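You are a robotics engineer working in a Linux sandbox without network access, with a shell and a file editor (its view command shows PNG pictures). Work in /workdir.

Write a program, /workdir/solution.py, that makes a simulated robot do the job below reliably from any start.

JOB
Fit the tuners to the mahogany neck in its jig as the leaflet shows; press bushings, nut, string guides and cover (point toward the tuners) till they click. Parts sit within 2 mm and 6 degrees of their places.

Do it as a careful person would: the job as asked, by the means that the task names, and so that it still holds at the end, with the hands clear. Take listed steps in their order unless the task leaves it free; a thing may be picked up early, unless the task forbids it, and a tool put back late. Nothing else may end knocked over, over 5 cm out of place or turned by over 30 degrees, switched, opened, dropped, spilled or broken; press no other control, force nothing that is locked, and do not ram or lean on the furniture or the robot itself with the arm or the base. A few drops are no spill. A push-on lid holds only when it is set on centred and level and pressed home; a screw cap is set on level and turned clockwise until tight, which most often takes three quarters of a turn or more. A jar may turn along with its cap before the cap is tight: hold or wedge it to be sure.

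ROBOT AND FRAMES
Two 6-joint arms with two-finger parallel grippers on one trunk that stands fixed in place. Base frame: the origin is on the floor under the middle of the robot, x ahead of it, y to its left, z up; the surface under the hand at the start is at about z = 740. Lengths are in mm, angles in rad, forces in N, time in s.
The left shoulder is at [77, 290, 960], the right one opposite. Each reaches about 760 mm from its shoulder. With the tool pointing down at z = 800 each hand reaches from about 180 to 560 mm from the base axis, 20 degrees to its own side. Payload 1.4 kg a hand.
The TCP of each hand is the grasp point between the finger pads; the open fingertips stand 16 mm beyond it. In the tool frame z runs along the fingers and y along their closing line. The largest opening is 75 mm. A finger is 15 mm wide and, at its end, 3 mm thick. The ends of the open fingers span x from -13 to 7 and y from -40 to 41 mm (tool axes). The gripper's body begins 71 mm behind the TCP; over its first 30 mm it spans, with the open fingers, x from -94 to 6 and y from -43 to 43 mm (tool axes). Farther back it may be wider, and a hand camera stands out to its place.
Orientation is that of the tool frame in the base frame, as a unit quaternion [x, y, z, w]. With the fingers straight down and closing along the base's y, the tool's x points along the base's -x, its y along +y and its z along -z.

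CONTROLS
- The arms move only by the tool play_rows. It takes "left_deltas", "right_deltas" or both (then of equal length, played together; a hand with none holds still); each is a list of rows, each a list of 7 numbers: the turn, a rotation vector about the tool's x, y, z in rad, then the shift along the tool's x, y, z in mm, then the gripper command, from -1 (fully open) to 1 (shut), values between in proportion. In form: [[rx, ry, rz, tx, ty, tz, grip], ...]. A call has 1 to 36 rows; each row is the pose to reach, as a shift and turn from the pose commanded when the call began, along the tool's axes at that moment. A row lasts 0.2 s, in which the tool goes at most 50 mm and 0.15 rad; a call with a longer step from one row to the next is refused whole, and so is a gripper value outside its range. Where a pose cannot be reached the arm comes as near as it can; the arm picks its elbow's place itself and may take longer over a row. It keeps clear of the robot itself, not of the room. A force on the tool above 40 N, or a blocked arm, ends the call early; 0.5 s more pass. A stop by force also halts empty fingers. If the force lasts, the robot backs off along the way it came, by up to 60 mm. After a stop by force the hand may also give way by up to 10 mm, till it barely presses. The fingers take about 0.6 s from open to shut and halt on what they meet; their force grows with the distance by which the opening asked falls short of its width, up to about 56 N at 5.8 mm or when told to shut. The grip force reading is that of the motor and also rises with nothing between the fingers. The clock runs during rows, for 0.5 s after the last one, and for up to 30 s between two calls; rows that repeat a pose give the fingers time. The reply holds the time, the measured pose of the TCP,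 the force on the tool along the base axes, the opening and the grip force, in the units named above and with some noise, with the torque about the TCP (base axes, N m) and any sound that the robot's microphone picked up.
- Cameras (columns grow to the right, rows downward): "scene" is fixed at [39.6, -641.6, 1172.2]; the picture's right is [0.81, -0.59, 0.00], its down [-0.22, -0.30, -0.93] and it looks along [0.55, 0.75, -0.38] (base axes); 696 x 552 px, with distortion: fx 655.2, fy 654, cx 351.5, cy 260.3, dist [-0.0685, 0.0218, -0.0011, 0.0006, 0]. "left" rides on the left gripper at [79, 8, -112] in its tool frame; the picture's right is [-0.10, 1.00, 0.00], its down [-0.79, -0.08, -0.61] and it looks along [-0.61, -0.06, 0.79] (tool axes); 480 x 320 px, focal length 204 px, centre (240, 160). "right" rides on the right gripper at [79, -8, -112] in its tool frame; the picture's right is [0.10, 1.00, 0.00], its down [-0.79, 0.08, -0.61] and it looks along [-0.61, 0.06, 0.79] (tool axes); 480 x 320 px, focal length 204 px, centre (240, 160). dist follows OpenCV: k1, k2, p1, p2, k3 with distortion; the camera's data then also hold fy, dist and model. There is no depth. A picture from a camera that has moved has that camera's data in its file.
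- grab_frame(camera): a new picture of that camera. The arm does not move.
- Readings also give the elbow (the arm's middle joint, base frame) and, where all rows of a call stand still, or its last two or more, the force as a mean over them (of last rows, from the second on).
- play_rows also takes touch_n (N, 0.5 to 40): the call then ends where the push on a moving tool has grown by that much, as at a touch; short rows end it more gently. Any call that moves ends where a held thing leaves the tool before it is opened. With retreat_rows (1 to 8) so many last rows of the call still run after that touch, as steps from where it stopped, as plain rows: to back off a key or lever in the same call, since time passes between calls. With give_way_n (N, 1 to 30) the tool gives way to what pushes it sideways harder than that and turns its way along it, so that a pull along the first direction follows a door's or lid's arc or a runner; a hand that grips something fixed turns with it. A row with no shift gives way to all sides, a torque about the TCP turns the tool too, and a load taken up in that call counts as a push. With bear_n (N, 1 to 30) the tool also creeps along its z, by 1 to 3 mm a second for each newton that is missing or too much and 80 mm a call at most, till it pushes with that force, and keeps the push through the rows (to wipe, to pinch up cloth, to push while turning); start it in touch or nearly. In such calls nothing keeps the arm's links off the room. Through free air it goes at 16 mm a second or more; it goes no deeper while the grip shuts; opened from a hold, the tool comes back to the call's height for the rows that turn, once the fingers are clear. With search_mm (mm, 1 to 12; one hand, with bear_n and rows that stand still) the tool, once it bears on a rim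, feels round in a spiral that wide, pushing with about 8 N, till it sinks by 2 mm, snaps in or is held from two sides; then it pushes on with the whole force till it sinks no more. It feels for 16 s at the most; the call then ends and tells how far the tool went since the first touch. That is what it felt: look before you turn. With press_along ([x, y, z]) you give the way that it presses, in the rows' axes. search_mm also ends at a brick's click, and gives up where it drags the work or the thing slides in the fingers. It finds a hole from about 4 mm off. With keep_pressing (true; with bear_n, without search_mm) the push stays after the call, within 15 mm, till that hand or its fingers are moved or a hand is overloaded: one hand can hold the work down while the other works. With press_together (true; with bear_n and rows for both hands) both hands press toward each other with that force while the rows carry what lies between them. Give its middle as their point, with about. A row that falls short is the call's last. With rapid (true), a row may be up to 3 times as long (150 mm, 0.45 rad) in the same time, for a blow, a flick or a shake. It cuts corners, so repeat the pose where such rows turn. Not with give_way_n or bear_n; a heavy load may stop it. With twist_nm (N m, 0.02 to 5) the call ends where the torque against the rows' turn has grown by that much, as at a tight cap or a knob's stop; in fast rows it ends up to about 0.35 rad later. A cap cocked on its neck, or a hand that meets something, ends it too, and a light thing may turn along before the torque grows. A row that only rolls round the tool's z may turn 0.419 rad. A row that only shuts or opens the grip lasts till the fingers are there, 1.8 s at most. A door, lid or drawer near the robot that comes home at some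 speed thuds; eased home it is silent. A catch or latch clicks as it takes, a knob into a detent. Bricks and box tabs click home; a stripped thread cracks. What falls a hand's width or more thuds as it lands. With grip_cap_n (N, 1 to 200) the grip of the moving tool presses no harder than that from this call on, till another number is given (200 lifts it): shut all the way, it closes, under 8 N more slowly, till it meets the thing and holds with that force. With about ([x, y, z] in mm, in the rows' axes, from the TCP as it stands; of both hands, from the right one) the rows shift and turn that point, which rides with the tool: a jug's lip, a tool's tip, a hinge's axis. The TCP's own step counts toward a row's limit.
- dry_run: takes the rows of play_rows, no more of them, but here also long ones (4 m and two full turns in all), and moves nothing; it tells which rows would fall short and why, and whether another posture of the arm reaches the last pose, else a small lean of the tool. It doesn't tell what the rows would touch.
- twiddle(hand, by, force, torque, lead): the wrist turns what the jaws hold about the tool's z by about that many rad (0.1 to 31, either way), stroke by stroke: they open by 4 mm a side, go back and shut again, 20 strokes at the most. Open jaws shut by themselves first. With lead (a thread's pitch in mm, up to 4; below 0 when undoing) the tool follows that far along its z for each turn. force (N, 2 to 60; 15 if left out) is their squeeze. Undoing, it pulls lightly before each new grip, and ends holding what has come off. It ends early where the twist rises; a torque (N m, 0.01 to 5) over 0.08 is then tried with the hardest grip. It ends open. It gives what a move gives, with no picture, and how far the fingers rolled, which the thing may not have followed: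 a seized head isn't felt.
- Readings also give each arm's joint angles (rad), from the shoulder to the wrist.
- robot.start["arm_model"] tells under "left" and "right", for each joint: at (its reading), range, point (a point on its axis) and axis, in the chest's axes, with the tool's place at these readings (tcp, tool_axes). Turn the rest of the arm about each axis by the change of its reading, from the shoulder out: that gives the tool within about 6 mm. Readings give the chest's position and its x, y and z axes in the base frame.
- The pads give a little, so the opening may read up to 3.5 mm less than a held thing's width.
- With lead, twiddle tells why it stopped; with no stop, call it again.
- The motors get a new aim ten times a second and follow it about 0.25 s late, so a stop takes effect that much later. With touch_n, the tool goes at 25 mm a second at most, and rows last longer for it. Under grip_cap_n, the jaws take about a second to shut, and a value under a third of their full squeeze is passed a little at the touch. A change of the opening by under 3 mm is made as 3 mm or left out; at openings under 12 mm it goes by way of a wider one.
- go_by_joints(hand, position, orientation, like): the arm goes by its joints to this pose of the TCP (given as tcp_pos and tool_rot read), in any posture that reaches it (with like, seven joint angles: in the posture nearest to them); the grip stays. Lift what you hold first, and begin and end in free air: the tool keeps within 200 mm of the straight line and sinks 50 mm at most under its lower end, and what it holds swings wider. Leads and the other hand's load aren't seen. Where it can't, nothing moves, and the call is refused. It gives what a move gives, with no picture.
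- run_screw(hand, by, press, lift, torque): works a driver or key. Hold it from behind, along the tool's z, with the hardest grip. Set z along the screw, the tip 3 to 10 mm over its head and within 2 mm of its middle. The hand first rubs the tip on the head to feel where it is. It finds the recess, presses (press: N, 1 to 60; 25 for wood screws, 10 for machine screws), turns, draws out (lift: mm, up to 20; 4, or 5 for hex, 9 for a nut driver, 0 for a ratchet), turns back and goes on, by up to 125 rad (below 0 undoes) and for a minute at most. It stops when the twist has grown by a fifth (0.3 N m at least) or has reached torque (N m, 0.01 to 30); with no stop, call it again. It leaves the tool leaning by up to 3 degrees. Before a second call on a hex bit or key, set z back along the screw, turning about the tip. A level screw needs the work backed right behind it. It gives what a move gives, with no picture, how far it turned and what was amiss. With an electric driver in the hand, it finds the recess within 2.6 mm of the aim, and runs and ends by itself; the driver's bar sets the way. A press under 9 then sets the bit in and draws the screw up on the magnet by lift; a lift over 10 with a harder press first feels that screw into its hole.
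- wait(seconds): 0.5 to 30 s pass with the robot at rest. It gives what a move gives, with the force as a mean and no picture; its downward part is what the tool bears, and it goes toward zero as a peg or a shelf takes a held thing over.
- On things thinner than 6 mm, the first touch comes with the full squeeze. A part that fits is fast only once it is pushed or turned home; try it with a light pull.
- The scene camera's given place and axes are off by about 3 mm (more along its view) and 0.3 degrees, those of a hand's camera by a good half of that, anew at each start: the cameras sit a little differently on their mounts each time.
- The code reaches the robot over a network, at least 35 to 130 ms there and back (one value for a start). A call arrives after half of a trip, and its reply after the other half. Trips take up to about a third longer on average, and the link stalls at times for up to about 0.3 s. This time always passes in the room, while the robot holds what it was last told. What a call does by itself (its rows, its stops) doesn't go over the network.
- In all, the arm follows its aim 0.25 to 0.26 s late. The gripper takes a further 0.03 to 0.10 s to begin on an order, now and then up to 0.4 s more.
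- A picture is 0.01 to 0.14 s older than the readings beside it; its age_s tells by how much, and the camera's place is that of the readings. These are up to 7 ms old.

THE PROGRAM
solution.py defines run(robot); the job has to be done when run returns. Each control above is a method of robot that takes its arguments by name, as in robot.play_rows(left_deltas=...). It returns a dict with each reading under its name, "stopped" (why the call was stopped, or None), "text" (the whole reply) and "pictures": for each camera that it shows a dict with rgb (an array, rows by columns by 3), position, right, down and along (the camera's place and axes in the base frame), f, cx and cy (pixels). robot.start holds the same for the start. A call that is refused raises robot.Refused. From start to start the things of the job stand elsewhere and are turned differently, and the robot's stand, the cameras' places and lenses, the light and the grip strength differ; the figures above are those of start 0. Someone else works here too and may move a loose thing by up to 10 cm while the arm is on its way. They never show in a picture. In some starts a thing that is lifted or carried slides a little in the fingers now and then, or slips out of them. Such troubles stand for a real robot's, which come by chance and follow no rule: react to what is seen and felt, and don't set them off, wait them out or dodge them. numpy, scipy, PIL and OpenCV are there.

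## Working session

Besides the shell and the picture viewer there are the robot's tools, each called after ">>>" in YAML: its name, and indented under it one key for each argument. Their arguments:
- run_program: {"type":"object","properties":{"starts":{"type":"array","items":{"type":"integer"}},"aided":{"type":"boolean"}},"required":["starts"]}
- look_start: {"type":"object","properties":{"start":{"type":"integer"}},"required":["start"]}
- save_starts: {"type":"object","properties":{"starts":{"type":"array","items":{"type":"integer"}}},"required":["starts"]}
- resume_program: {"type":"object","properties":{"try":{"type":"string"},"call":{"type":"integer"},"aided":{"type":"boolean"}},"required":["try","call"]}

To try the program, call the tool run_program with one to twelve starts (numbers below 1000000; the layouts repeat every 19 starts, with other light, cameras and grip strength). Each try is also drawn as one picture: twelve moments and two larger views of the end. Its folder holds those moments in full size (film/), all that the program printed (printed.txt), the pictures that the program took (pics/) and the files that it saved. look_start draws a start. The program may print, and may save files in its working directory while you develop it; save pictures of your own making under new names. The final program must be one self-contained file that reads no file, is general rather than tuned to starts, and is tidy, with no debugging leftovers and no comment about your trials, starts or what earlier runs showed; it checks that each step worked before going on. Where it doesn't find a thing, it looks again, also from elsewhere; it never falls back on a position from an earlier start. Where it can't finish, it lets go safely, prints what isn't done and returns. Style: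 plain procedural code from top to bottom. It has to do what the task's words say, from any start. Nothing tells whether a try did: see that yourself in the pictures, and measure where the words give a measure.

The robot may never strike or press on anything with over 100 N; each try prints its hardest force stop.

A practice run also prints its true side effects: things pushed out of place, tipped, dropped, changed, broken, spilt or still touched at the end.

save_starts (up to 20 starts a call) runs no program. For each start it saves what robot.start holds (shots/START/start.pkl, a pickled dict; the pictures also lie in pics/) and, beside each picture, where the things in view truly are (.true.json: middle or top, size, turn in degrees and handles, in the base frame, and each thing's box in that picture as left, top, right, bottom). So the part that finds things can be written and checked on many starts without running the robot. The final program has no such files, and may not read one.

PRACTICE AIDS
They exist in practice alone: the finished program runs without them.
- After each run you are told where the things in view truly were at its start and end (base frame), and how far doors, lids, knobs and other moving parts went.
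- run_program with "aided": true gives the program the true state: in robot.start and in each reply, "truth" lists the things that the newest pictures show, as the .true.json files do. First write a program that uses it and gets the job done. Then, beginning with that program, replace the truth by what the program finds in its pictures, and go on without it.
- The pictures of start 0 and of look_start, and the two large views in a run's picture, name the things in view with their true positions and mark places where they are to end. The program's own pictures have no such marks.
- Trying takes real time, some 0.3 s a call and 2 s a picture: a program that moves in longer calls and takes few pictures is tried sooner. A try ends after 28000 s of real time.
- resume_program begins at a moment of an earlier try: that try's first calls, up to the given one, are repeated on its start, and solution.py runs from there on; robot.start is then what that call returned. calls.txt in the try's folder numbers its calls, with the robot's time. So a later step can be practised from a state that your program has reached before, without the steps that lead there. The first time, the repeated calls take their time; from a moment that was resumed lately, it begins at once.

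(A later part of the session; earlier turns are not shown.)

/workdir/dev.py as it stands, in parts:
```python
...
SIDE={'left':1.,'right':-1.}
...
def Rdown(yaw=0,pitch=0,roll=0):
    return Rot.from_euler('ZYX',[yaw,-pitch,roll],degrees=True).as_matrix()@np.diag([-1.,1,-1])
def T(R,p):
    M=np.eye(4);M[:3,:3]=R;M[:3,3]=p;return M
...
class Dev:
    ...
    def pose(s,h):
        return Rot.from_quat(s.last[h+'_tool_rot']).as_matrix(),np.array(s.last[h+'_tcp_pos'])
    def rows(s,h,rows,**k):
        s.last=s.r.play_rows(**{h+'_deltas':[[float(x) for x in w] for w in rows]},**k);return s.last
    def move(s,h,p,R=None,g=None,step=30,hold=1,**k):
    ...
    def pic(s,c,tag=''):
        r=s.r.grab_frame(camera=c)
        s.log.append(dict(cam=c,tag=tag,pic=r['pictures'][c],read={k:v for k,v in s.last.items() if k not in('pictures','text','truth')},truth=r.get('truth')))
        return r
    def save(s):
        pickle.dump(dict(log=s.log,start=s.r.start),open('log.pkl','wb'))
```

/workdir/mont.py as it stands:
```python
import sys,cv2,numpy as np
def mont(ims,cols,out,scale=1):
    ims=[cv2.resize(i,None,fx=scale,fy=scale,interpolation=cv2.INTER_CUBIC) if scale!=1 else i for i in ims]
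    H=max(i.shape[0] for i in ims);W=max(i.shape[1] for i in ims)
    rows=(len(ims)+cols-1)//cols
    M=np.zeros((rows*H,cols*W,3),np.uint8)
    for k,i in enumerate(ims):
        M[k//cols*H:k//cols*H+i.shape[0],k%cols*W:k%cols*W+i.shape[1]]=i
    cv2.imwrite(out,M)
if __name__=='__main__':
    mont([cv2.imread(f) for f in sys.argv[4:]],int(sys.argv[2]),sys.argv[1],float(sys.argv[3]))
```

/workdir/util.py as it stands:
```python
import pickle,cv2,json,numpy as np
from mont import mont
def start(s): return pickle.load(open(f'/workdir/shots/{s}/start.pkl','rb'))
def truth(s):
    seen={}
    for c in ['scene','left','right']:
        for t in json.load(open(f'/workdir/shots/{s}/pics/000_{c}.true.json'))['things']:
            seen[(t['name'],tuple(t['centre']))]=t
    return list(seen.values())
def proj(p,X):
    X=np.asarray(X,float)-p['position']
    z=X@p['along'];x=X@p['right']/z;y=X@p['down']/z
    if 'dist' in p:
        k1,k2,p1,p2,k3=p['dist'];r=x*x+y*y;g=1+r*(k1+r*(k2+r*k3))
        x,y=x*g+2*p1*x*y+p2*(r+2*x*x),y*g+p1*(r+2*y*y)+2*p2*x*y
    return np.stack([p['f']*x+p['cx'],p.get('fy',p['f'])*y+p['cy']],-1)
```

>>> run_program:
  starts: [0,9]

```text
start 0: the program ran to its end; ended at 258 s after 264 calls; force stops 0; side effects: none; picture: runs/006_start0/film.png
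truly, at the start (base frame, mm): mahogany neck middle [605.0, 210.0, 777.0], turned -89.0 degrees; bass side tuner middle [390.0, -178.0, 767.0], turned -9.0 degrees; bass side tuner middle [501.0, -172.0, 767.0], turned 24.0 degrees; bass side tuner middle [565.0, -140.0, 767.0], turned -104.0 degrees; treble side tuner middle [362.0, -264.0, 767.0], turned -27.0 degrees; treble side tuner middle [474.0, -252.0, 767.0], turned -153.0 degrees; treble side tuner middle [578.0, -270.0, 767.0], turned 39.0 degrees; tuner bushing middle [352.0, 190.0, 753.0], turned 86.0 degrees; tuner bushing middle [398.0, 351.0, 744.0], turned 168.0 degrees; tuner bushing middle [396.0, -75.0, 744.0], turned -90.0 degrees; tuner bushing middle [382.0, 43.0, 753.0], turned 158.0 degrees; tuner bushing middle [392.0, 246.0, 746.0], turned 94.0 degrees; tuner bushing middle [375.0, -12.0, 753.0], turned -56.0 degrees; bone nut middle [395.0, 410.0, 742.0], turned 178.0 degrees; truss rod cover middle [332.0, 259.0, 751.0], turned 0.0 degrees; string guide middle [317.0, 328.0, 744.0], turned 25.0 degrees
truly, at the end (base frame, mm): mahogany neck middle [605.0, 210.0, 777.0], turned -89.0 degrees; bass side tuner middle [390.0, -178.0, 767.0], turned -9.0 degrees; bass side tuner middle [501.0, -172.0, 767.0], turned 24.0 degrees; bass side tuner middle [565.0, -140.0, 767.0], turned -104.0 degrees; treble side tuner middle [362.0, -264.0, 767.0], turned -27.0 degrees; treble side tuner middle [474.0, -252.0, 767.0], turned -153.0 degrees; treble side tuner middle [578.0, -270.0, 767.0], turned 39.0 degrees; tuner bushing middle [352.0, 190.0, 753.0], turned 86.0 degrees; tuner bushing middle [398.0, 351.0, 744.0], turned 168.0 degrees; tuner bushing middle [396.0, -75.0, 744.0],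 turned -90.0 degrees; tuner bushing middle [382.0, 43.0, 753.0], turned 158.0 degrees; tuner bushing middle [392.0, 246.0, 746.0], turned 94.0 degrees; tuner bushing middle [375.0, -12.0, 753.0], turned -56.0 degrees; bone nut middle [395.0, 410.0, 742.0], turned 178.0 degrees; truss rod cover middle [332.0, 259.0, 751.0], turned 0.0 degrees; string guide middle [317.0, 328.0, 744.0], turned 25.0 degrees
[]
[]
[]
every row is in reach
{'stopped': None, 'text': 'right hand would fall short: row 1 (row 1: the arm is stretched; short by 397.0 mm and 0.0 rad; no clear posture reaches the last pose from here)', 'right hand would fall short': 'row 1 (row 1: the arm is stretched; short by 397.0 mm and 0.0 rad; no clear posture reaches the last pose from here)', 'pictures': {}}

start 9: the program ran to its end; ended at 258 s after 264 calls; force stops 0; side effects: none; picture: runs/006_start9/film.png
truly, at the start (base frame, mm): mahogany neck middle [661.0, 160.0, 777.0], turned -90.0 degrees; bass side tuner middle [462.0, -184.0, 767.0], turned 70.0 degrees; bass side tuner middle [542.0, -220.0, 767.0], turned -95.0 degrees; bass side tuner middle [638.0, -207.0, 767.0], turned -46.0 degrees; treble side tuner middle [459.0, -293.0, 767.0], turned -35.0 degrees; treble side tuner middle [555.0, -276.0, 767.0], turned -175.0 degrees; treble side tuner middle [626.0, -357.0, 762.0], turned -155.0 degrees; tuner bushing middle [418.0, 195.0, 753.0], turned 150.0 degrees; tuner bushing middle [406.0, 226.0, 754.0], turned 86.0 degrees; tuner bushing middle [409.0, 115.0, 753.0], turned 93.0 degrees; tuner bushing middle [435.0, -25.0, 753.0], turned 5.0 degrees; tuner bushing middle [394.0, -24.0, 753.0], turned -77.0 degrees; tuner bushing middle [398.0,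 -80.0, 753.0], turned 77.0 degrees; bone nut middle [387.0, 370.0, 751.0], turned -179.0 degrees; truss rod cover middle [441.0, 280.0, 751.0], turned 140.0 degrees; string guide middle [449.0, 164.0, 748.0], turned 16.0 degrees
truly, at the end (base frame, mm): mahogany neck middle [661.0, 160.0, 777.0], turned -90.0 degrees; bass side tuner middle [462.0, -184.0, 767.0], turned 70.0 degrees; bass side tuner middle [542.0, -220.0, 767.0], turned -95.0 degrees; bass side tuner middle [638.0, -207.0, 767.0], turned -46.0 degrees; treble side tuner middle [459.0, -293.0, 767.0], turned -35.0 degrees; treble side tuner middle [555.0, -276.0, 767.0], turned -175.0 degrees; treble side tuner middle [626.0, -357.0, 762.0], turned -155.0 degrees; tuner bushing middle [418.0, 195.0, 753.0], turned 150.0 degrees; tuner bushing middle [406.0, 226.0, 754.0], turned 86.0 degrees; tuner bushing middle [409.0, 115.0, 753.0], turned 93.0 degrees; tuner bushing middle [435.0, -25.0, 753.0], turned 5.0 degrees; tuner bushing middle [394.0, -24.0, 753.0], turned -77.0 degrees; tuner bushing middle [398.0, -80.0, 753.0], turned 77.0 degrees; bone nut middle [387.0, 370.0, 751.0], turned -179.0 degrees; truss rod cover middle [441.0, 280.0, 751.0], turned 140.0 degrees; string guide middle [449.0, 164.0, 748.0], turned 16.0 degrees
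[]
[]
[]
every row is in reach
{'stopped': None, 'text': 'right hand would fall short: row 1 (row 1: the arm is stretched; short by 397.0 mm and 0.0 rad; no clear posture reaches the last pose from here)', 'right hand would fall short': 'row 1 (row 1: the arm is stretched; short by 397.0 mm and 0.0 rad; no clear posture reaches the last pose from here)', 'pictures': {}}
```

```bash
cd /workdir; cat > plot.py <<'E'
import cv2,numpy as np
COL=[(0,0,255),(0,160,0),(255,0,0),(0,160,200),(200,0,200),(160,160,0),(0,0,0)]
def plot(series,W=640,H=260,title='',x=None):
    im=np.full((H,W,3),255,np.uint8);A=np.concatenate([np.ravel(s) for s in series]);lo,hi=A.min(),A.max()+1e-9
    for v in np.linspace(lo,hi,7):
        y=int(H-10-(v-lo)/(hi-lo)*(H-30));cv2.line(im,(45,y),(W,y),(220,220,220));cv2.putText(im,'%.3g'%v,(0,y+4),0,.4,(0,0,0))
    for s,c in zip(series,COL):
        s=np.asarray(s);xx=np.linspace(0,1,len(s)) if x is None else (np.array(x)-min(x))/np.ptp(x)
        P=np.c_[50+xx*(W-60),H-10-(s-lo)/(hi-lo)*(H-30)].astype(np.int32);cv2.polylines(im,[P],False,c,1,cv2.LINE_AA)
        for p in P: cv2.circle(im,tuple(int(a) for a in p),1,c,-1)
    cv2.putText(im,title,(60,14),0,.5,(0,0,0));return im
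E
cat > t.py <<'E'
from util import *;from dev import *;from plot import *
ims=[]
for s in (0,9):
    o=pickle.load(open(f'runs/006_start{s}/fr.pkl','rb'))
    lag=np.array([ik('right',e[3][:3,:3],e[3][:3,3])-ik('right',e[4][:3,:3],e[4][:3,3]) for e in o])*1000
    n=len(o)//3
    for k in range(3): ims.append(plot(list(lag[k*n:k*n+n].T),title=f'{s} lag mrad (r g b y m c)',H=330))
    if s==0: f=np.array([e[5] for e in o]);F=[plot(list(f[k*n:k*n+n,:3].T),title='F',H=330) for k in range(3)]
    print([round(e[6],1) for e in o[:20]])
mont(ims+F,3,'v/a.png')
E
python3 t.py
```

```text
[5.1, 5.9, 6.7, 7.5, 8.4, 9.2, 10.0, 10.8, 11.7, 12.5, 13.3, 14.2, 15.0, 15.8, 17.4, 19.0, 20.6, 21.5, 22.3, 23.1]
[5.4, 6.2, 7.1, 7.9, 8.7, 9.6, 10.4, 11.2, 12.0, 13.0, 13.8, 14.6, 15.4, 16.2, 17.8, 19.4, 21.1, 22.0, 22.8, 23.6]
```

View /workdir/v/a.png

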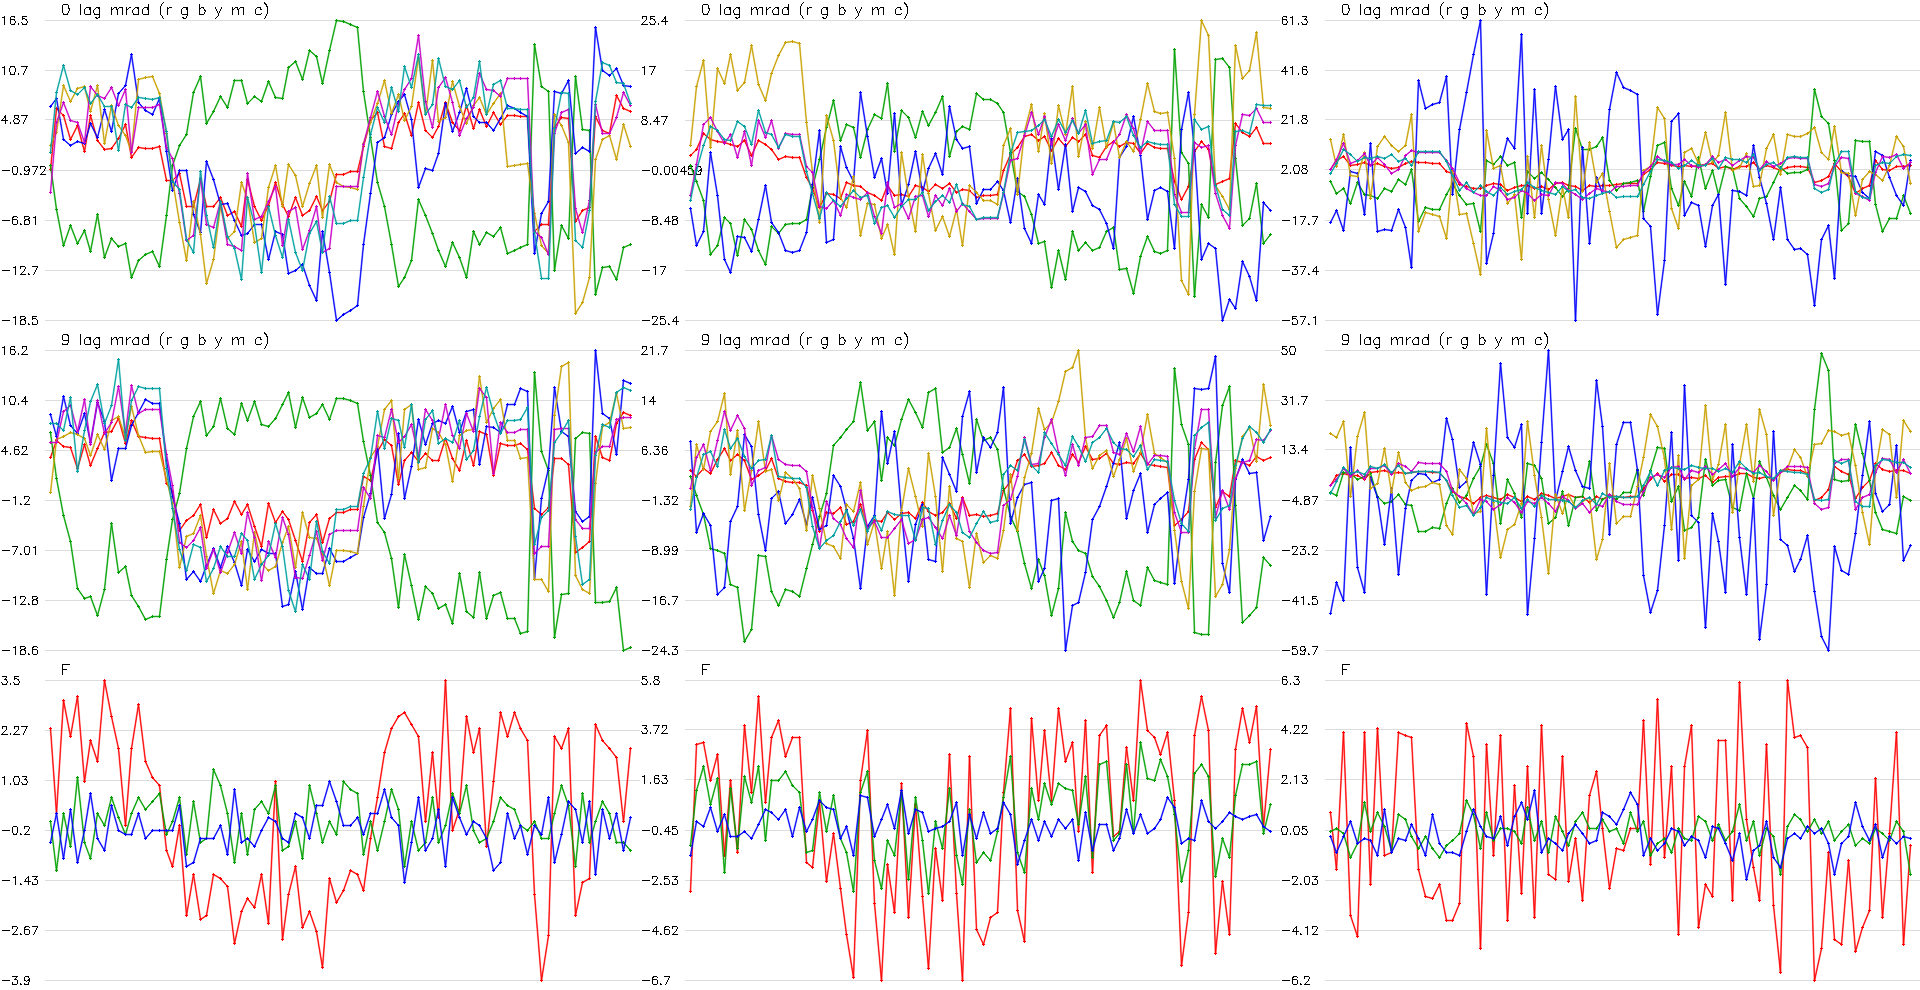

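```bash
cd /workdir; cat > t.py <<'E'
from util import *;from dev import *
np.set_printoptions(precision=1)
o=pickle.load(open(f'runs/006_start0/fr.pkl','rb'));n=len(o)//3
for k in (0,1):
  print(o[k*n][1]*57.3)
  for i in range(k*n+20,k*n+38):
    e,p=o[i],o[i-1]
    print(e[0],(e[2]-p[2])*1000,(e[1]-e[2])*1000,'cmd',e[3][:3,3]-p[3][:3,3],'meas',e[4][:3,3]-p[4][:3,3],'lag',e[3][:3,3]-e[4][:3,3],e[5][:3])
E
python3 t.py
```

```text
[  8.8  19.4 109.8  51.1  90.3   8.8]
step [-2.  6. -7.  1.  2. -2.] [ -5.    3.3  -1.4 -11.3  -9.2  -7. ] cmd [ 2.5 -0.2 -0.6] meas [ 1.6  0.  -0.1] lag [ 2.7  0.3 -1.2] [-2.3 -0.8 -1.1]
step [ -5.   0.   0. -12.  -7.  -2.] [ -5.    8.3  -6.4  -4.3  -7.2 -10. ] cmd [ 2.5 -0.2 -0.6] meas [ 2.8  0.  -0.7] lag [ 2.4  0.  -1.2] [-1.3  0.5 -1. ]
step [ -7.   3.  -2.   0. -10. -12.] [-3.  10.3 -9.4 -9.3 -2.2 -3. ] cmd [ 2.5 -0.3 -0.6] meas [ 1.  -0.7 -0.3] lag [ 3.9  0.5 -1.5] [-2.4 -0.5 -0.4]
step [ -4.  11. -14.   0.   0.  -2.] [ -4.    4.3  -0.4 -14.3  -7.2  -6. ] cmd [ 2.5 -0.3 -0.6] meas [ 3.5  0.1 -0.3] lag [ 3.   0.1 -1.8] [-2.3 -0.4 -0.4]
step [-5.  3. -3. -8. -6. -2.] [ -4.    6.3  -2.4 -11.3  -6.2  -9. ] cmd [ 2.5 -0.3 -0.6] meas [ 2.6 -0.2 -0.8] lag [ 2.9 -0.  -1.7] [-1.3  1.3 -0.4]
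step [ -5.   4.  -2. -11.  -5. -10.] [-4.   7.3 -5.4 -5.3 -6.2 -4. ] cmd [ 2.5 -0.3 -0.6] meas [ 3.1 -0.2 -1. ] lag [ 2.3 -0.2 -1.3] [-1.4  0.9 -0.1]
step [-2.  5. -4. -2.  0.  0.] [ -7.    7.3  -6.4  -8.3 -11.2  -9. ] cmd [ 2.5 -0.4 -0.6] meas [ 1.6 -0.6 -0.8] lag [ 3.2  0.  -1.2] [-1.6  0.2 -0.8]
step [-7.  3. -5. -5. -7. -5.] [-5.   9.3 -6.4 -8.3 -9.2 -9. ] cmd [ 2.5 -0.4 -0.6] meas [ 2.4 -0.5 -0.2] lag [ 3.4  0.1 -1.6] [-3.  -1.   0.8]
step [ -3.   6.  -3. -10.  -5.   0.] [ -7.    8.3  -8.4  -3.3  -9.2 -14. ] cmd [ 2.5 -0.4 -0.6] meas [ 3.2  0.3 -1.2] lag [ 2.7 -0.6 -1. ] [-2.2  0.2 -0.5]
step [ -9.   7.  -6.  -2. -12. -14.] [-3.   6.3 -7.4 -6.3 -2.2 -5. ] cmd [ 2.5 -0.4 -0.6] meas [ 1.9 -1.  -1.2] lag [ 3.4 -0.  -0.5] [-1.9 -0.8 -0.4]
step [-2.  5. -7.  0.  0. -2.] [ -6.    6.3  -5.4 -11.3  -7.2  -8. ] cmd [ 2.5 -0.5 -0.6] meas [ 1.8 -0.4  0. ] lag [ 4.1 -0.1 -1.1] [-2.1  0.3 -0.6]
step [-5.  3. -1. -7. -5. -2.] [ -6.    8.3  -9.4  -9.3  -7.2 -11. ] cmd [ 2.5 -0.5 -0.6] meas [ 2.5  0.3 -0.8] lag [ 4.1 -0.9 -0.9] [-1.3  0.5 -0.2]
step [ -5.   4.  -4. -11.  -7. -10.] [ -6.    9.3 -10.4  -3.3  -5.2  -6. ] cmd [ 2.5 -0.5 -0.6] meas [ 2.8 -1.  -1. ] lag [ 3.9 -0.4 -0.5] [-2.5  0.2  0.1]
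step [-9.  7. -7. -7. -7. -4.] [-2.   7.3 -8.4 -1.3 -3.2 -7. ] cmd [ 2.5 -0.5 -0.6] meas [ 4.2 -0.6 -0.6] lag [ 2.2 -0.3 -0.6] [1.  0.9 0. ]
step [-2.  5. -7.  0.  1. -1.] [ -5.    7.3  -6.4  -6.3  -9.2 -11. ] cmd [ 2.5 -0.6 -0.6] meas [ 1.3 -1.  -0.6] lag [ 3.5  0.1 -0.6] [-2.9 -0.7 -0.4]
step [ -3.   4.   0. -10.  -7.  -9.] [ -7.    8.3 -11.4  -1.3  -7.2  -7. ] cmd [ 2.6 -0.6 -0.6] meas [ 2.4  0.3 -0.6] lag [ 3.6 -0.8 -0.6] [-1.8 -0.6 -0.5]
step [-7.  1. -3. -4. -7. -2.] [ -5.   12.3 -13.4  -2.3  -5.2 -10. ] cmd [ 2.6 -0.6 -0.6] meas [ 2.5 -1.  -0.3] lag [ 3.7 -0.4 -0.9] [-1.1  0.   0.2]
step [-4.  6. -6. -3.  0. -3.] [ -6.   11.3 -12.4  -4.3 -10.2 -12. ] cmd [ 2.6 -0.6 -0.6] meas [ 1.7 -0.8 -1. ] lag [ 4.5 -0.2 -0.6] [-2.6 -0.9  0.1]
[26.9 57.8 46.7 50.8 91.   1.8]
step [ -7.   2.  12. -24.  -1.  -5.] [ -4.7   6.5 -11.6   9.5  -8.   -5.8] cmd [ 2.7 -0.9 -0.9] meas [ 3.6 -2.1 -2.9] lag [ 0.7 -1.  -0.5] [-2.6 -0.5  0.5]
step [-5.  0. -5.  1. -7. -5.] [ -4.7  11.5 -11.6   3.5  -6.   -5.8] cmd [ 2.7 -0.9 -0.9] meas [ 2.1 -0.8  1.4] lag [ 1.3 -1.1 -2.8] [-0.6  1.   0.4]
step [ -5.  11. -20.   4.  -4.  -4.] [-4.7  5.5  3.4 -5.5 -7.  -6.8] cmd [ 2.7 -0.9 -0.9] meas [ 3.5 -0.4  0. ] lag [ 0.5 -1.6 -3.6] [-2.9 -0.8 -0.8]
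step [-7.  3. -3. -4. -9. -8.] [-2.7  7.5  1.4 -6.5 -3.  -3.8] cmd [ 2.7 -0.9 -0.9] meas [ 2.2 -2.2 -0.6] lag [ 0.9 -0.3 -3.9] [-4.8 -1.4 -0.3]
step [-6.  5. -3. -8. -3. -6.] [-1.7  7.5 -0.6 -3.5 -5.  -2.8] cmd [ 2.7 -1.  -0.8] meas [ 3.2 -0.6 -1.6] lag [ 0.4 -0.7 -3.1] [-6.6 -3.  -1.5]
step [ -5.  11. -20.   3.  -4.  -1.] [ -1.7   1.5  14.4 -11.5  -6.   -6.8] cmd [ 2.7 -1.  -0.8] meas [ 3.3 -0.5  0.6] lag [-0.2 -1.1 -4.6] [1.6 1.1 1. ]
step [ -3.   0.   4. -10.  -8.  -7.] [-3.7  6.5  5.4 -6.5 -3.  -4.8] cmd [ 2.7 -1.  -0.8] meas [ 2.3 -0.4 -0.3] lag [ 0.1 -1.8 -5.1] [3.7 2.  0.9]
step [-4.  3.  0. -4.  0.  0.] [-4.7  8.5  0.4 -7.5 -8.  -9.8] cmd [ 2.7 -1.  -0.8] meas [ 1.4 -1.8 -1.7] lag [ 1.4 -1.  -4.2] [-3.5 -1.7 -0.7]
step [-5.  2. -2. -3. -2. -9.] [ -4.7  11.5  -2.6  -9.5 -11.   -5.8] cmd [ 2.7 -1.  -0.8] meas [ 2.2 -1.5 -0.5] lag [ 1.9 -0.5 -4.6] [-6.7 -2.9  0. ]
step [ -7.   0.   0.  -7. -14.  -5.] [-2.7 16.5 -7.6 -7.5 -2.  -5.8] cmd [ 2.7 -1.1 -0.8] meas [ 2.4 -1.2  0.6] lag [ 2.1 -0.4 -6. ] [-1.9 -0.9  0.6]
step [ -4.  18. -19.   0.   0.  -4.] [ -3.7   3.5   6.4 -12.5  -7.   -6.8] cmd [ 2.7 -1.1 -0.8] meas [ 3.3 -0.3 -3. ] lag [ 1.5 -1.2 -3.8] [-3.9 -1.5 -0.4]
step [ -5.  -2.   9. -21.  -7.  -7.] [-3.7 10.5 -7.6  3.5 -5.  -4.8] cmd [ 2.6 -1.1 -0.8] meas [ 3.6 -0.7 -0.9] lag [ 0.5 -1.6 -3.7] [1.5 1.1 1.2]
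step [-3.  5. -9.  1. -2. -5.] [-5.7 10.5 -3.6 -2.5 -8.  -4.8] cmd [ 2.6 -1.1 -0.8] meas [ 1.9 -1.9 -0.8] lag [ 1.3 -0.9 -3.7] [-4.1 -2.5 -0.6]
step [-7.  7. -5. -1. -7. -5.] [-3.7  8.5 -3.6 -6.5 -6.  -4.8] cmd [ 2.6 -1.2 -0.8] meas [ 2.5 -1.7 -1.2] lag [ 1.4 -0.3 -3.3] [0.6 0.9 0.4]
step [ -5.   2.  -2. -16.  -7.  -7.] [-3.7 11.5 -6.6  4.5 -4.  -2.8] cmd [ 2.6 -1.2 -0.8] meas [ 4.2 -0.2  0.2] lag [-0.2 -1.3 -4.4] [-3.2 -0.9  0.3]
step [ -6.  10. -16.   7.  -1.   0.] [-2.7  6.5  4.4 -7.5 -8.  -7.8] cmd [ 2.6 -1.2 -0.8] meas [ 1.9 -1.6 -1.2] lag [ 0.6 -0.9 -3.9] [-6.2 -3.1 -0.5]
step [-5.  0. -2. -4. -9. -6.] [-2.7 11.5  1.4 -8.5 -4.  -6.8] cmd [ 2.6 -1.2 -0.8] meas [ 2.1 -1.6  0.8] lag [ 1.1 -0.6 -5.5] [-1.2 -0.1 -0.4]
step [-5.  4.  0. -8. -2. -6.] [-2.7 12.5 -3.6 -5.5 -7.  -5.8] cmd [ 2.6 -1.3 -0.8] meas [ 2.6 -1.3 -0.3] lag [ 1.1 -0.5 -6. ] [-3.4 -1.2 -0.3]
```

```bash
cd /workdir
cat > solution.py <<'E'
import sys; sys.path.insert(0,'/workdir')
from dev import *
def run(robot):
    D=Dev(robot)
    D.move('left',[480,250,860],Rdown(0,0))
    D.move('right',[350,-300,900],Rdown(0,0))
    for g in (-1,-.5,0,.4,.6,.7,.8,.9,.95,1,.9,.8,.6,0):
        for h in SIDE:
            t=D.last['time_s'];r=D.rows(h,[[0,0,0,0,0,0,g]]);D.pic(h,'grip')
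        print(g,r['left_grip_width'],r['right_grip_width'],r['right_finger_force'],round(r['time_s']-t,1))
    h='right';out=[]
    D.move(h,[480,-150,850],Rdown(20,15),g=0)
    for d,n,k in (([.3,0,0],25,1),([0,.3,0],25,1),([0,0,.5],20,1),([0,0,3],8,6),([0,0,3],6,1)):
        for i in range(n):
            p0=D.pose(h)[1];R=D.pose(h)[0];D.rows(h,[[0,0,0,*(np.array(d)*(j+1)/k),0] for j in range(k)]);out.append(R.T@(D.pose(h)[1]-p0))
        print(d,k);print(np.round(np.array(out[-n:]).T,1))
    D.move('right',[400,-150,960],Rdown(0,0),g=.5)
    D.move('left',[400,220,960],Rdown(0,0),g=1)
    D.move('left',[400,120,900],Rdown(-80,55),g=1);D.pic('left','side')
    for y in (-100,-60,-30):
        D.move('right',[400,y,930],Rdown(0,0));D.pic('left','side');D.pic('scene','side')
    D.move('right',[400,-60,930],Rdown(60,0));D.pic('left','side');D.pic('scene','side')
    D.move('right',[400,-60,930],Rdown(90,0));D.pic('left','side');D.pic('scene','side')
    D.move('right',[330,-330,960],Rdown(-35,0));D.pic('scene','side')
    D.move('right',[330,-330,960],Rdown(55,0));D.pic('scene','side')
    D.save()
E
```

```text
(no output)
```

>>> run_program:
  starts: [0]
  aided: true

```text
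start 0: the program ran to its end; ended at 141 s after 166 calls; force stops 0; side effects: none; picture: runs/007_start0/film.png
truly, at the start (base frame, mm): mahogany neck middle [605.0, 210.0, 777.0], turned -89.0 degrees; bass side tuner middle [390.0, -178.0, 767.0], turned -9.0 degrees; bass side tuner middle [501.0, -172.0, 767.0], turned 24.0 degrees; bass side tuner middle [565.0, -140.0, 767.0], turned -104.0 degrees; treble side tuner middle [362.0, -264.0, 767.0], turned -27.0 degrees; treble side tuner middle [474.0, -252.0, 767.0], turned -153.0 degrees; treble side tuner middle [578.0, -270.0, 767.0], turned 39.0 degrees; tuner bushing middle [352.0, 190.0, 753.0], turned 86.0 degrees; tuner bushing middle [398.0, 351.0, 744.0], turned 168.0 degrees; tuner bushing middle [396.0, -75.0, 744.0], turned -90.0 degrees; tuner bushing middle [382.0, 43.0, 753.0], turned 158.0 degrees; tuner bushing middle [392.0, 246.0, 746.0], turned 94.0 degrees; tuner bushing middle [375.0, -12.0, 753.0], turned -56.0 degrees; bone nut middle [395.0, 410.0, 742.0], turned 178.0 degrees; truss rod cover middle [332.0, 259.0, 751.0], turned 0.0 degrees; string guide middle [317.0, 328.0, 744.0], turned 25.0 degrees
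truly, at the end (base frame, mm): mahogany neck middle [605.0, 210.0, 777.0], turned -89.0 degrees; bass side tuner middle [390.0, -178.0, 767.0], turned -9.0 degrees; bass side tuner middle [501.0, -172.0, 767.0], turned 24.0 degrees; bass side tuner middle [565.0, -140.0, 767.0], turned -104.0 degrees; treble side tuner middle [362.0, -264.0, 767.0], turned -27.0 degrees; treble side tuner middle [474.0, -252.0, 767.0], turned -153.0 degrees; treble side tuner middle [578.0, -270.0, 767.0], turned 39.0 degrees; tuner bushing middle [352.0, 190.0, 753.0], turned 86.0 degrees; tuner bushing middle [398.0, 351.0, 744.0], turned 168.0 degrees; tuner bushing middle [396.0, -75.0, 744.0], turned -90.0 degrees; tuner bushing middle [382.0, 43.0, 753.0], turned 158.0 degrees; tuner bushing middle [392.0, 246.0, 746.0], turned 94.0 degrees; tuner bushing middle [375.0, -12.0, 753.0], turned -56.0 degrees; bone nut middle [395.0, 410.0, 742.0], turned 178.0 degrees; truss rod cover middle [332.0, 259.0, 751.0], turned 0.0 degrees; string guide middle [317.0, 328.0, 744.0], turned 25.0 degrees
-1 75.1 75.1 0.1 1.0
-0.5 56.0 56.0 0.1 1.1
0 38.0 38.0 0.1 1.2
0.4 23.0 23.0 0.1 1.1
0.6 14.9 14.9 0.1 1.1
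0.7 11.0 11.0 0.0 1.4
0.8 7.2 7.2 0.1 1.5
0.9 3.4 3.4 0.0 1.1
0.95 3.4 3.4 0.0 0.9
1 0.0 0.0 43.2 1.5
0.9 4.0 4.0 0.1 1.1
0.8 7.9 7.9 0.0 0.9
0.6 14.9 14.9 0.0 1.2
0 37.1 37.1 0.0 1.1
[0.3, 0, 0] 1
[[-0.2 -0.7 -0.5 -0.   0.  -0.3  0.  -0.2 -1.  -0.3  0.   0.   1.4  1.2 -0.2 -0.   0.   0.1  0.  -0.1  2.2  0.7  0.1 -0.   1.8]
 [ 0.3  0.5  0.   0.1  0.   0.4  0.  -0.1  0.1 -0.   0.   0.   0.2 -0.7  0.6  0.   0.   0.  -0.   0.1  0.2 -0.2  0.   0.1  0.1]
 [ 0.2  0.8  0.   0.   0.   0.1  0.  -0.   0.2  0.5  0.   0.   0.6  0.3  0.7 -0.1  0.  -0.   0.1  0.2  0.9  0.7  0.1  0.   1.2]]
[0, 0.3, 0] 1
[[ 0.   0.5  0.   0.  -0.   0.   0.  -0.2  0.   0.2  0.  -0.   0.1  0.  -0.1  0.  -0.1 -0.   0.3 -0.   0.   0.  -0.  -0.  -0. ]
 [ 0.   0.3  0.  -0.1  0.8  0.   0.   0.7  0.   0.5  0.   0.1  0.9  0.   0.7  0.   0.6  0.4  0.8  0.1  0.   0.   0.   0.4  0. ]
 [ 0.   0.4  0.  -0.1  0.2  0.   0.  -0.2  0.  -0.1  0.   0.  -0.2  0.   0.1  0.   0.1  0.1 -0.2  0.   0.   0.  -0.1  0.1 -0.1]]
[0, 0, 0.5] 1
[[-0.1 -0.1  0.1 -0.2  0.  -1.  -0.6 -0.6  0.2 -0.6 -0.1 -0.4  0.  -0.5 -0.2  0.1 -0.8  0.1  0.   0.6]
 [ 1.2 -0.  -0.1 -0.2  0.   0.1 -0.   0.3 -0.1  0.3 -0.4 -0.1 -0.   0.2  0.   0.4 -0.4 -0.1  0.   0.4]
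 [-0.3 -0.1  0.1  0.1  0.   0.5  0.2  0.3 -0.2  0.3  0.1  0.1  0.1  0.1  0.2  0.2  0.3  0.2  0.   1.4]]
[0, 0, 3] 6
[[-0.1 -0.4 -0.4  0.4  0.1  1.4 -1.2  0.8]
 [ 0.1 -0.4  0.3 -0.1  0.2 -0.  -0.   0.2]
 [ 1.7  2.5  3.5  3.   2.5  4.8  2.2  3.7]]
[0, 0, 3] 1
[[-0.1  0.6  0.2  0.8 -0.4  0.1]
 [-0.4 -0.5  0.4 -0.4  0.6 -0.4]
 [ 2.3  3.5  3.2  3.   2.6  3.3]]
```

```bash
cd /workdir; cat > t.py <<'E'
from util import *
L=pickle.load(open(f'runs/007_start0/log.pkl','rb'))['log']
G=[e for e in L if e['tag']=='grip' and e['cam']=='left']
ims=[]
for i in (0,2,4,9):
    im=G[i]['pic']['rgb'][110:260,70:410,::-1];im=(255*(im/255.)**.5).astype(np.uint8);im=cv2.resize(im,None,fx=3,fy=3,interpolation=cv2.INTER_CUBIC);ims.append(im)
mont(ims,2,'v/a.png')
S=[e for e in L if e['tag']=='side']
g=lambda im:(255*(im[:,:,::-1]/255.)**.6).astype(np.uint8)
ims=[g(e['pic']['rgb']) for e in S if e['cam']=='left'][3:]
ims+=[g(e['pic']['rgb'])[60:380,80:560] for e in S if e['cam']=='scene'][-3:]
mont(ims,3,'v/b.png',1.3)
E
python3 t.py
```

```text
(no output)
```

View /workdir/v/a.png

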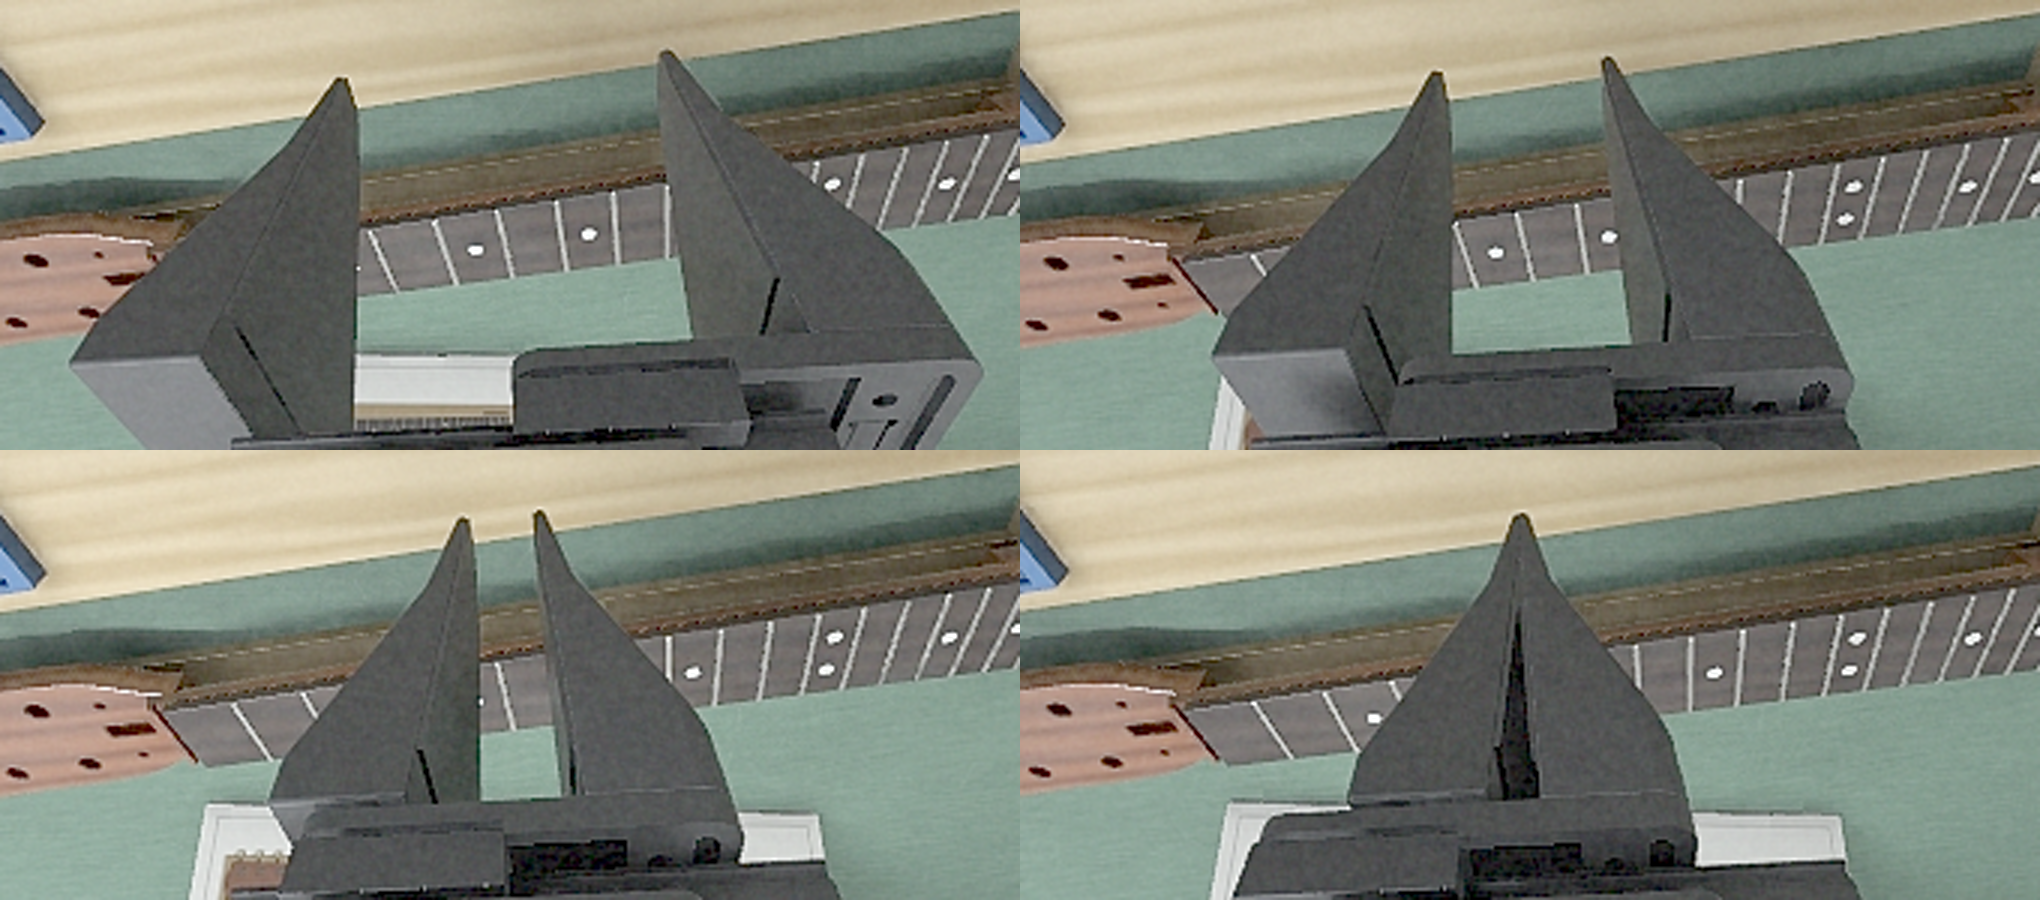

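View /workdir/v/b.png

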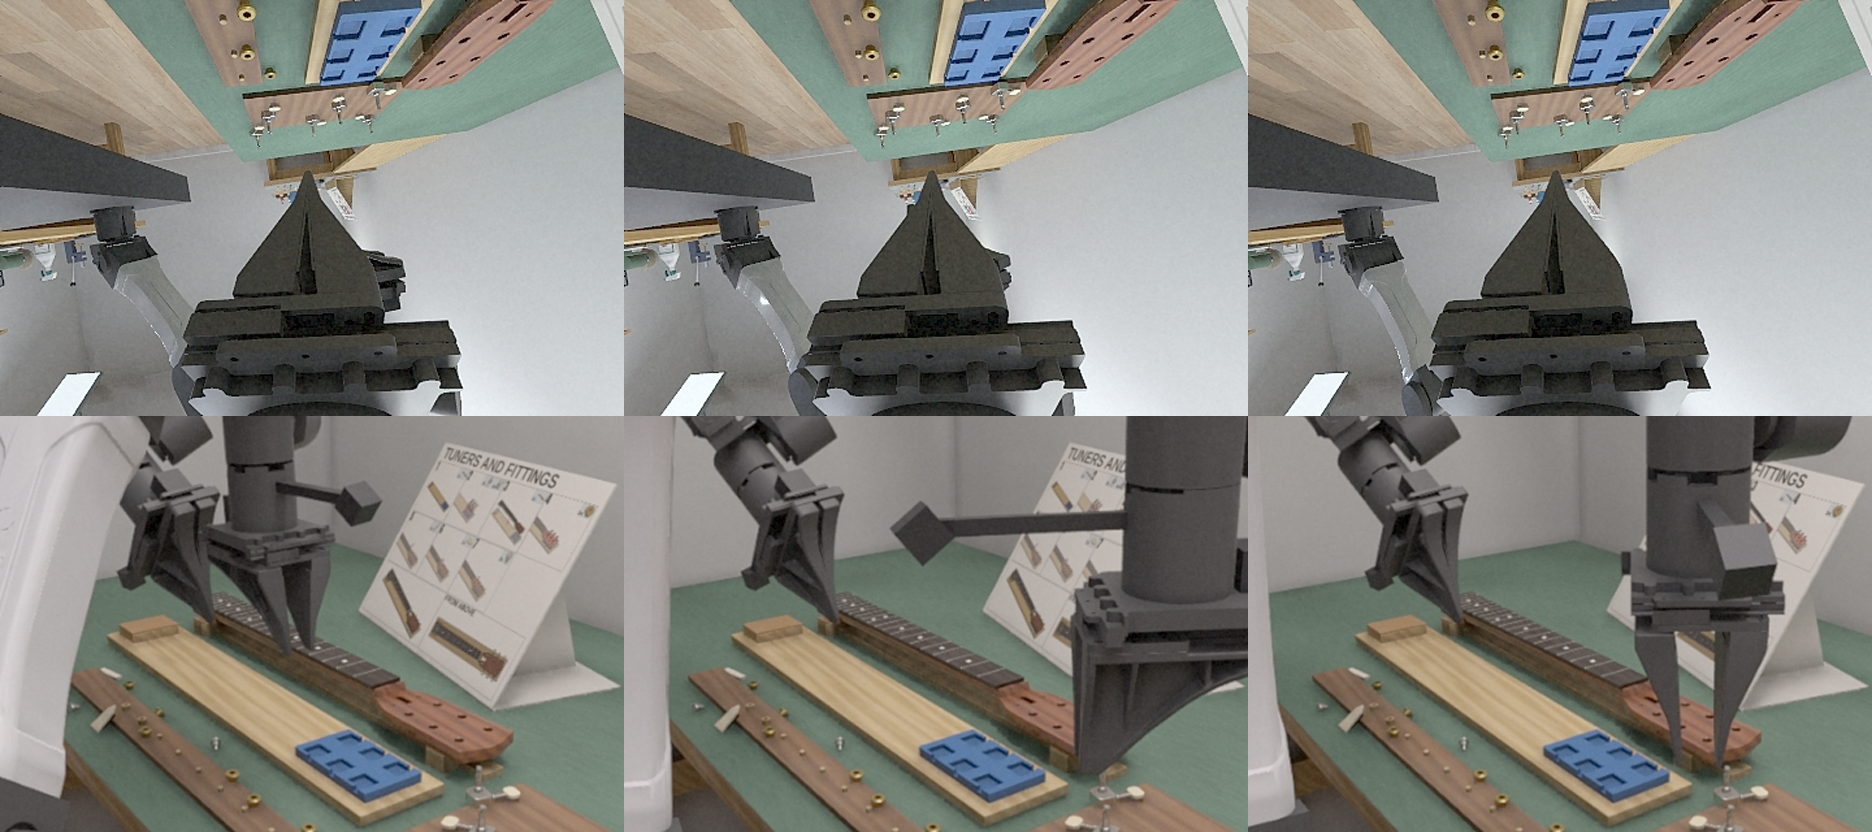

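```bash
cd /workdir; cat > t.py <<'E'
from util import *;from dev import *
L=pickle.load(open(f'runs/007_start0/log.pkl','rb'))['log']
S=[e for e in L if e['tag']=='side' and e['cam']=='scene']
G=[e for e in L if e['tag']=='grip' and e['cam']=='left']
def rect(e,h,fn,a,b,sc=5):
    r=e['read'];M=T(Rot.from_quat(r[h+'_tool_rot']).as_matrix(),r[h+'_tcp_pos'])
    A,B=np.meshgrid(np.arange(a[0],a[1],1/sc),np.arange(b[0],b[1],1/sc))
    X=fn(A,B)@M[:3,:3].T+M[:3,3];uv=proj(e['pic'],X).astype(np.float32)-.5
    im=cv2.remap(e['pic']['rgb'][:,:,::-1],uv[...,0],uv[...,1],cv2.INTER_CUBIC);im=(255*(im/255.)**.55).astype(np.uint8)
    for v in range(a[0],a[1],10): cv2.line(im,((v-a[0])*sc,0),((v-a[0])*sc,999),(0,255,255) if v==0 else (0,140,140))
    for v in range(b[0],b[1],10): cv2.line(im,(0,(v-b[0])*sc),(999,(v-b[0])*sc),(0,255,255) if v==0 else (0,140,140))
    return im
ims=[rect(S[-2],'right',lambda A,B:np.stack([A,0*A-9.5,B],-1),(-80,30),(-90,30)),
 rect(S[-1],'right',lambda A,B:np.stack([0*A+5,A,B],-1),(-50,60),(-90,30)),
 rect(G[0],'left',lambda A,B:np.stack([A,0*A-37.5,B],-1),(-80,30),(-90,30)),
 rect(G[0],'left',lambda A,B:np.stack([A,0*A+37.5,B],-1),(-80,30),(-90,30)),
 rect(G[0],'left',lambda A,B:np.stack([0*A+6,A,B],-1),(-60,60),(-90,30)),
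 rect(G[9],'left',lambda A,B:np.stack([0*A+6,A,B],-1),(-60,60),(-90,30))]
mont(ims,3,'v/a.png')
E
python3 t.py
```

```text
(no output)
```

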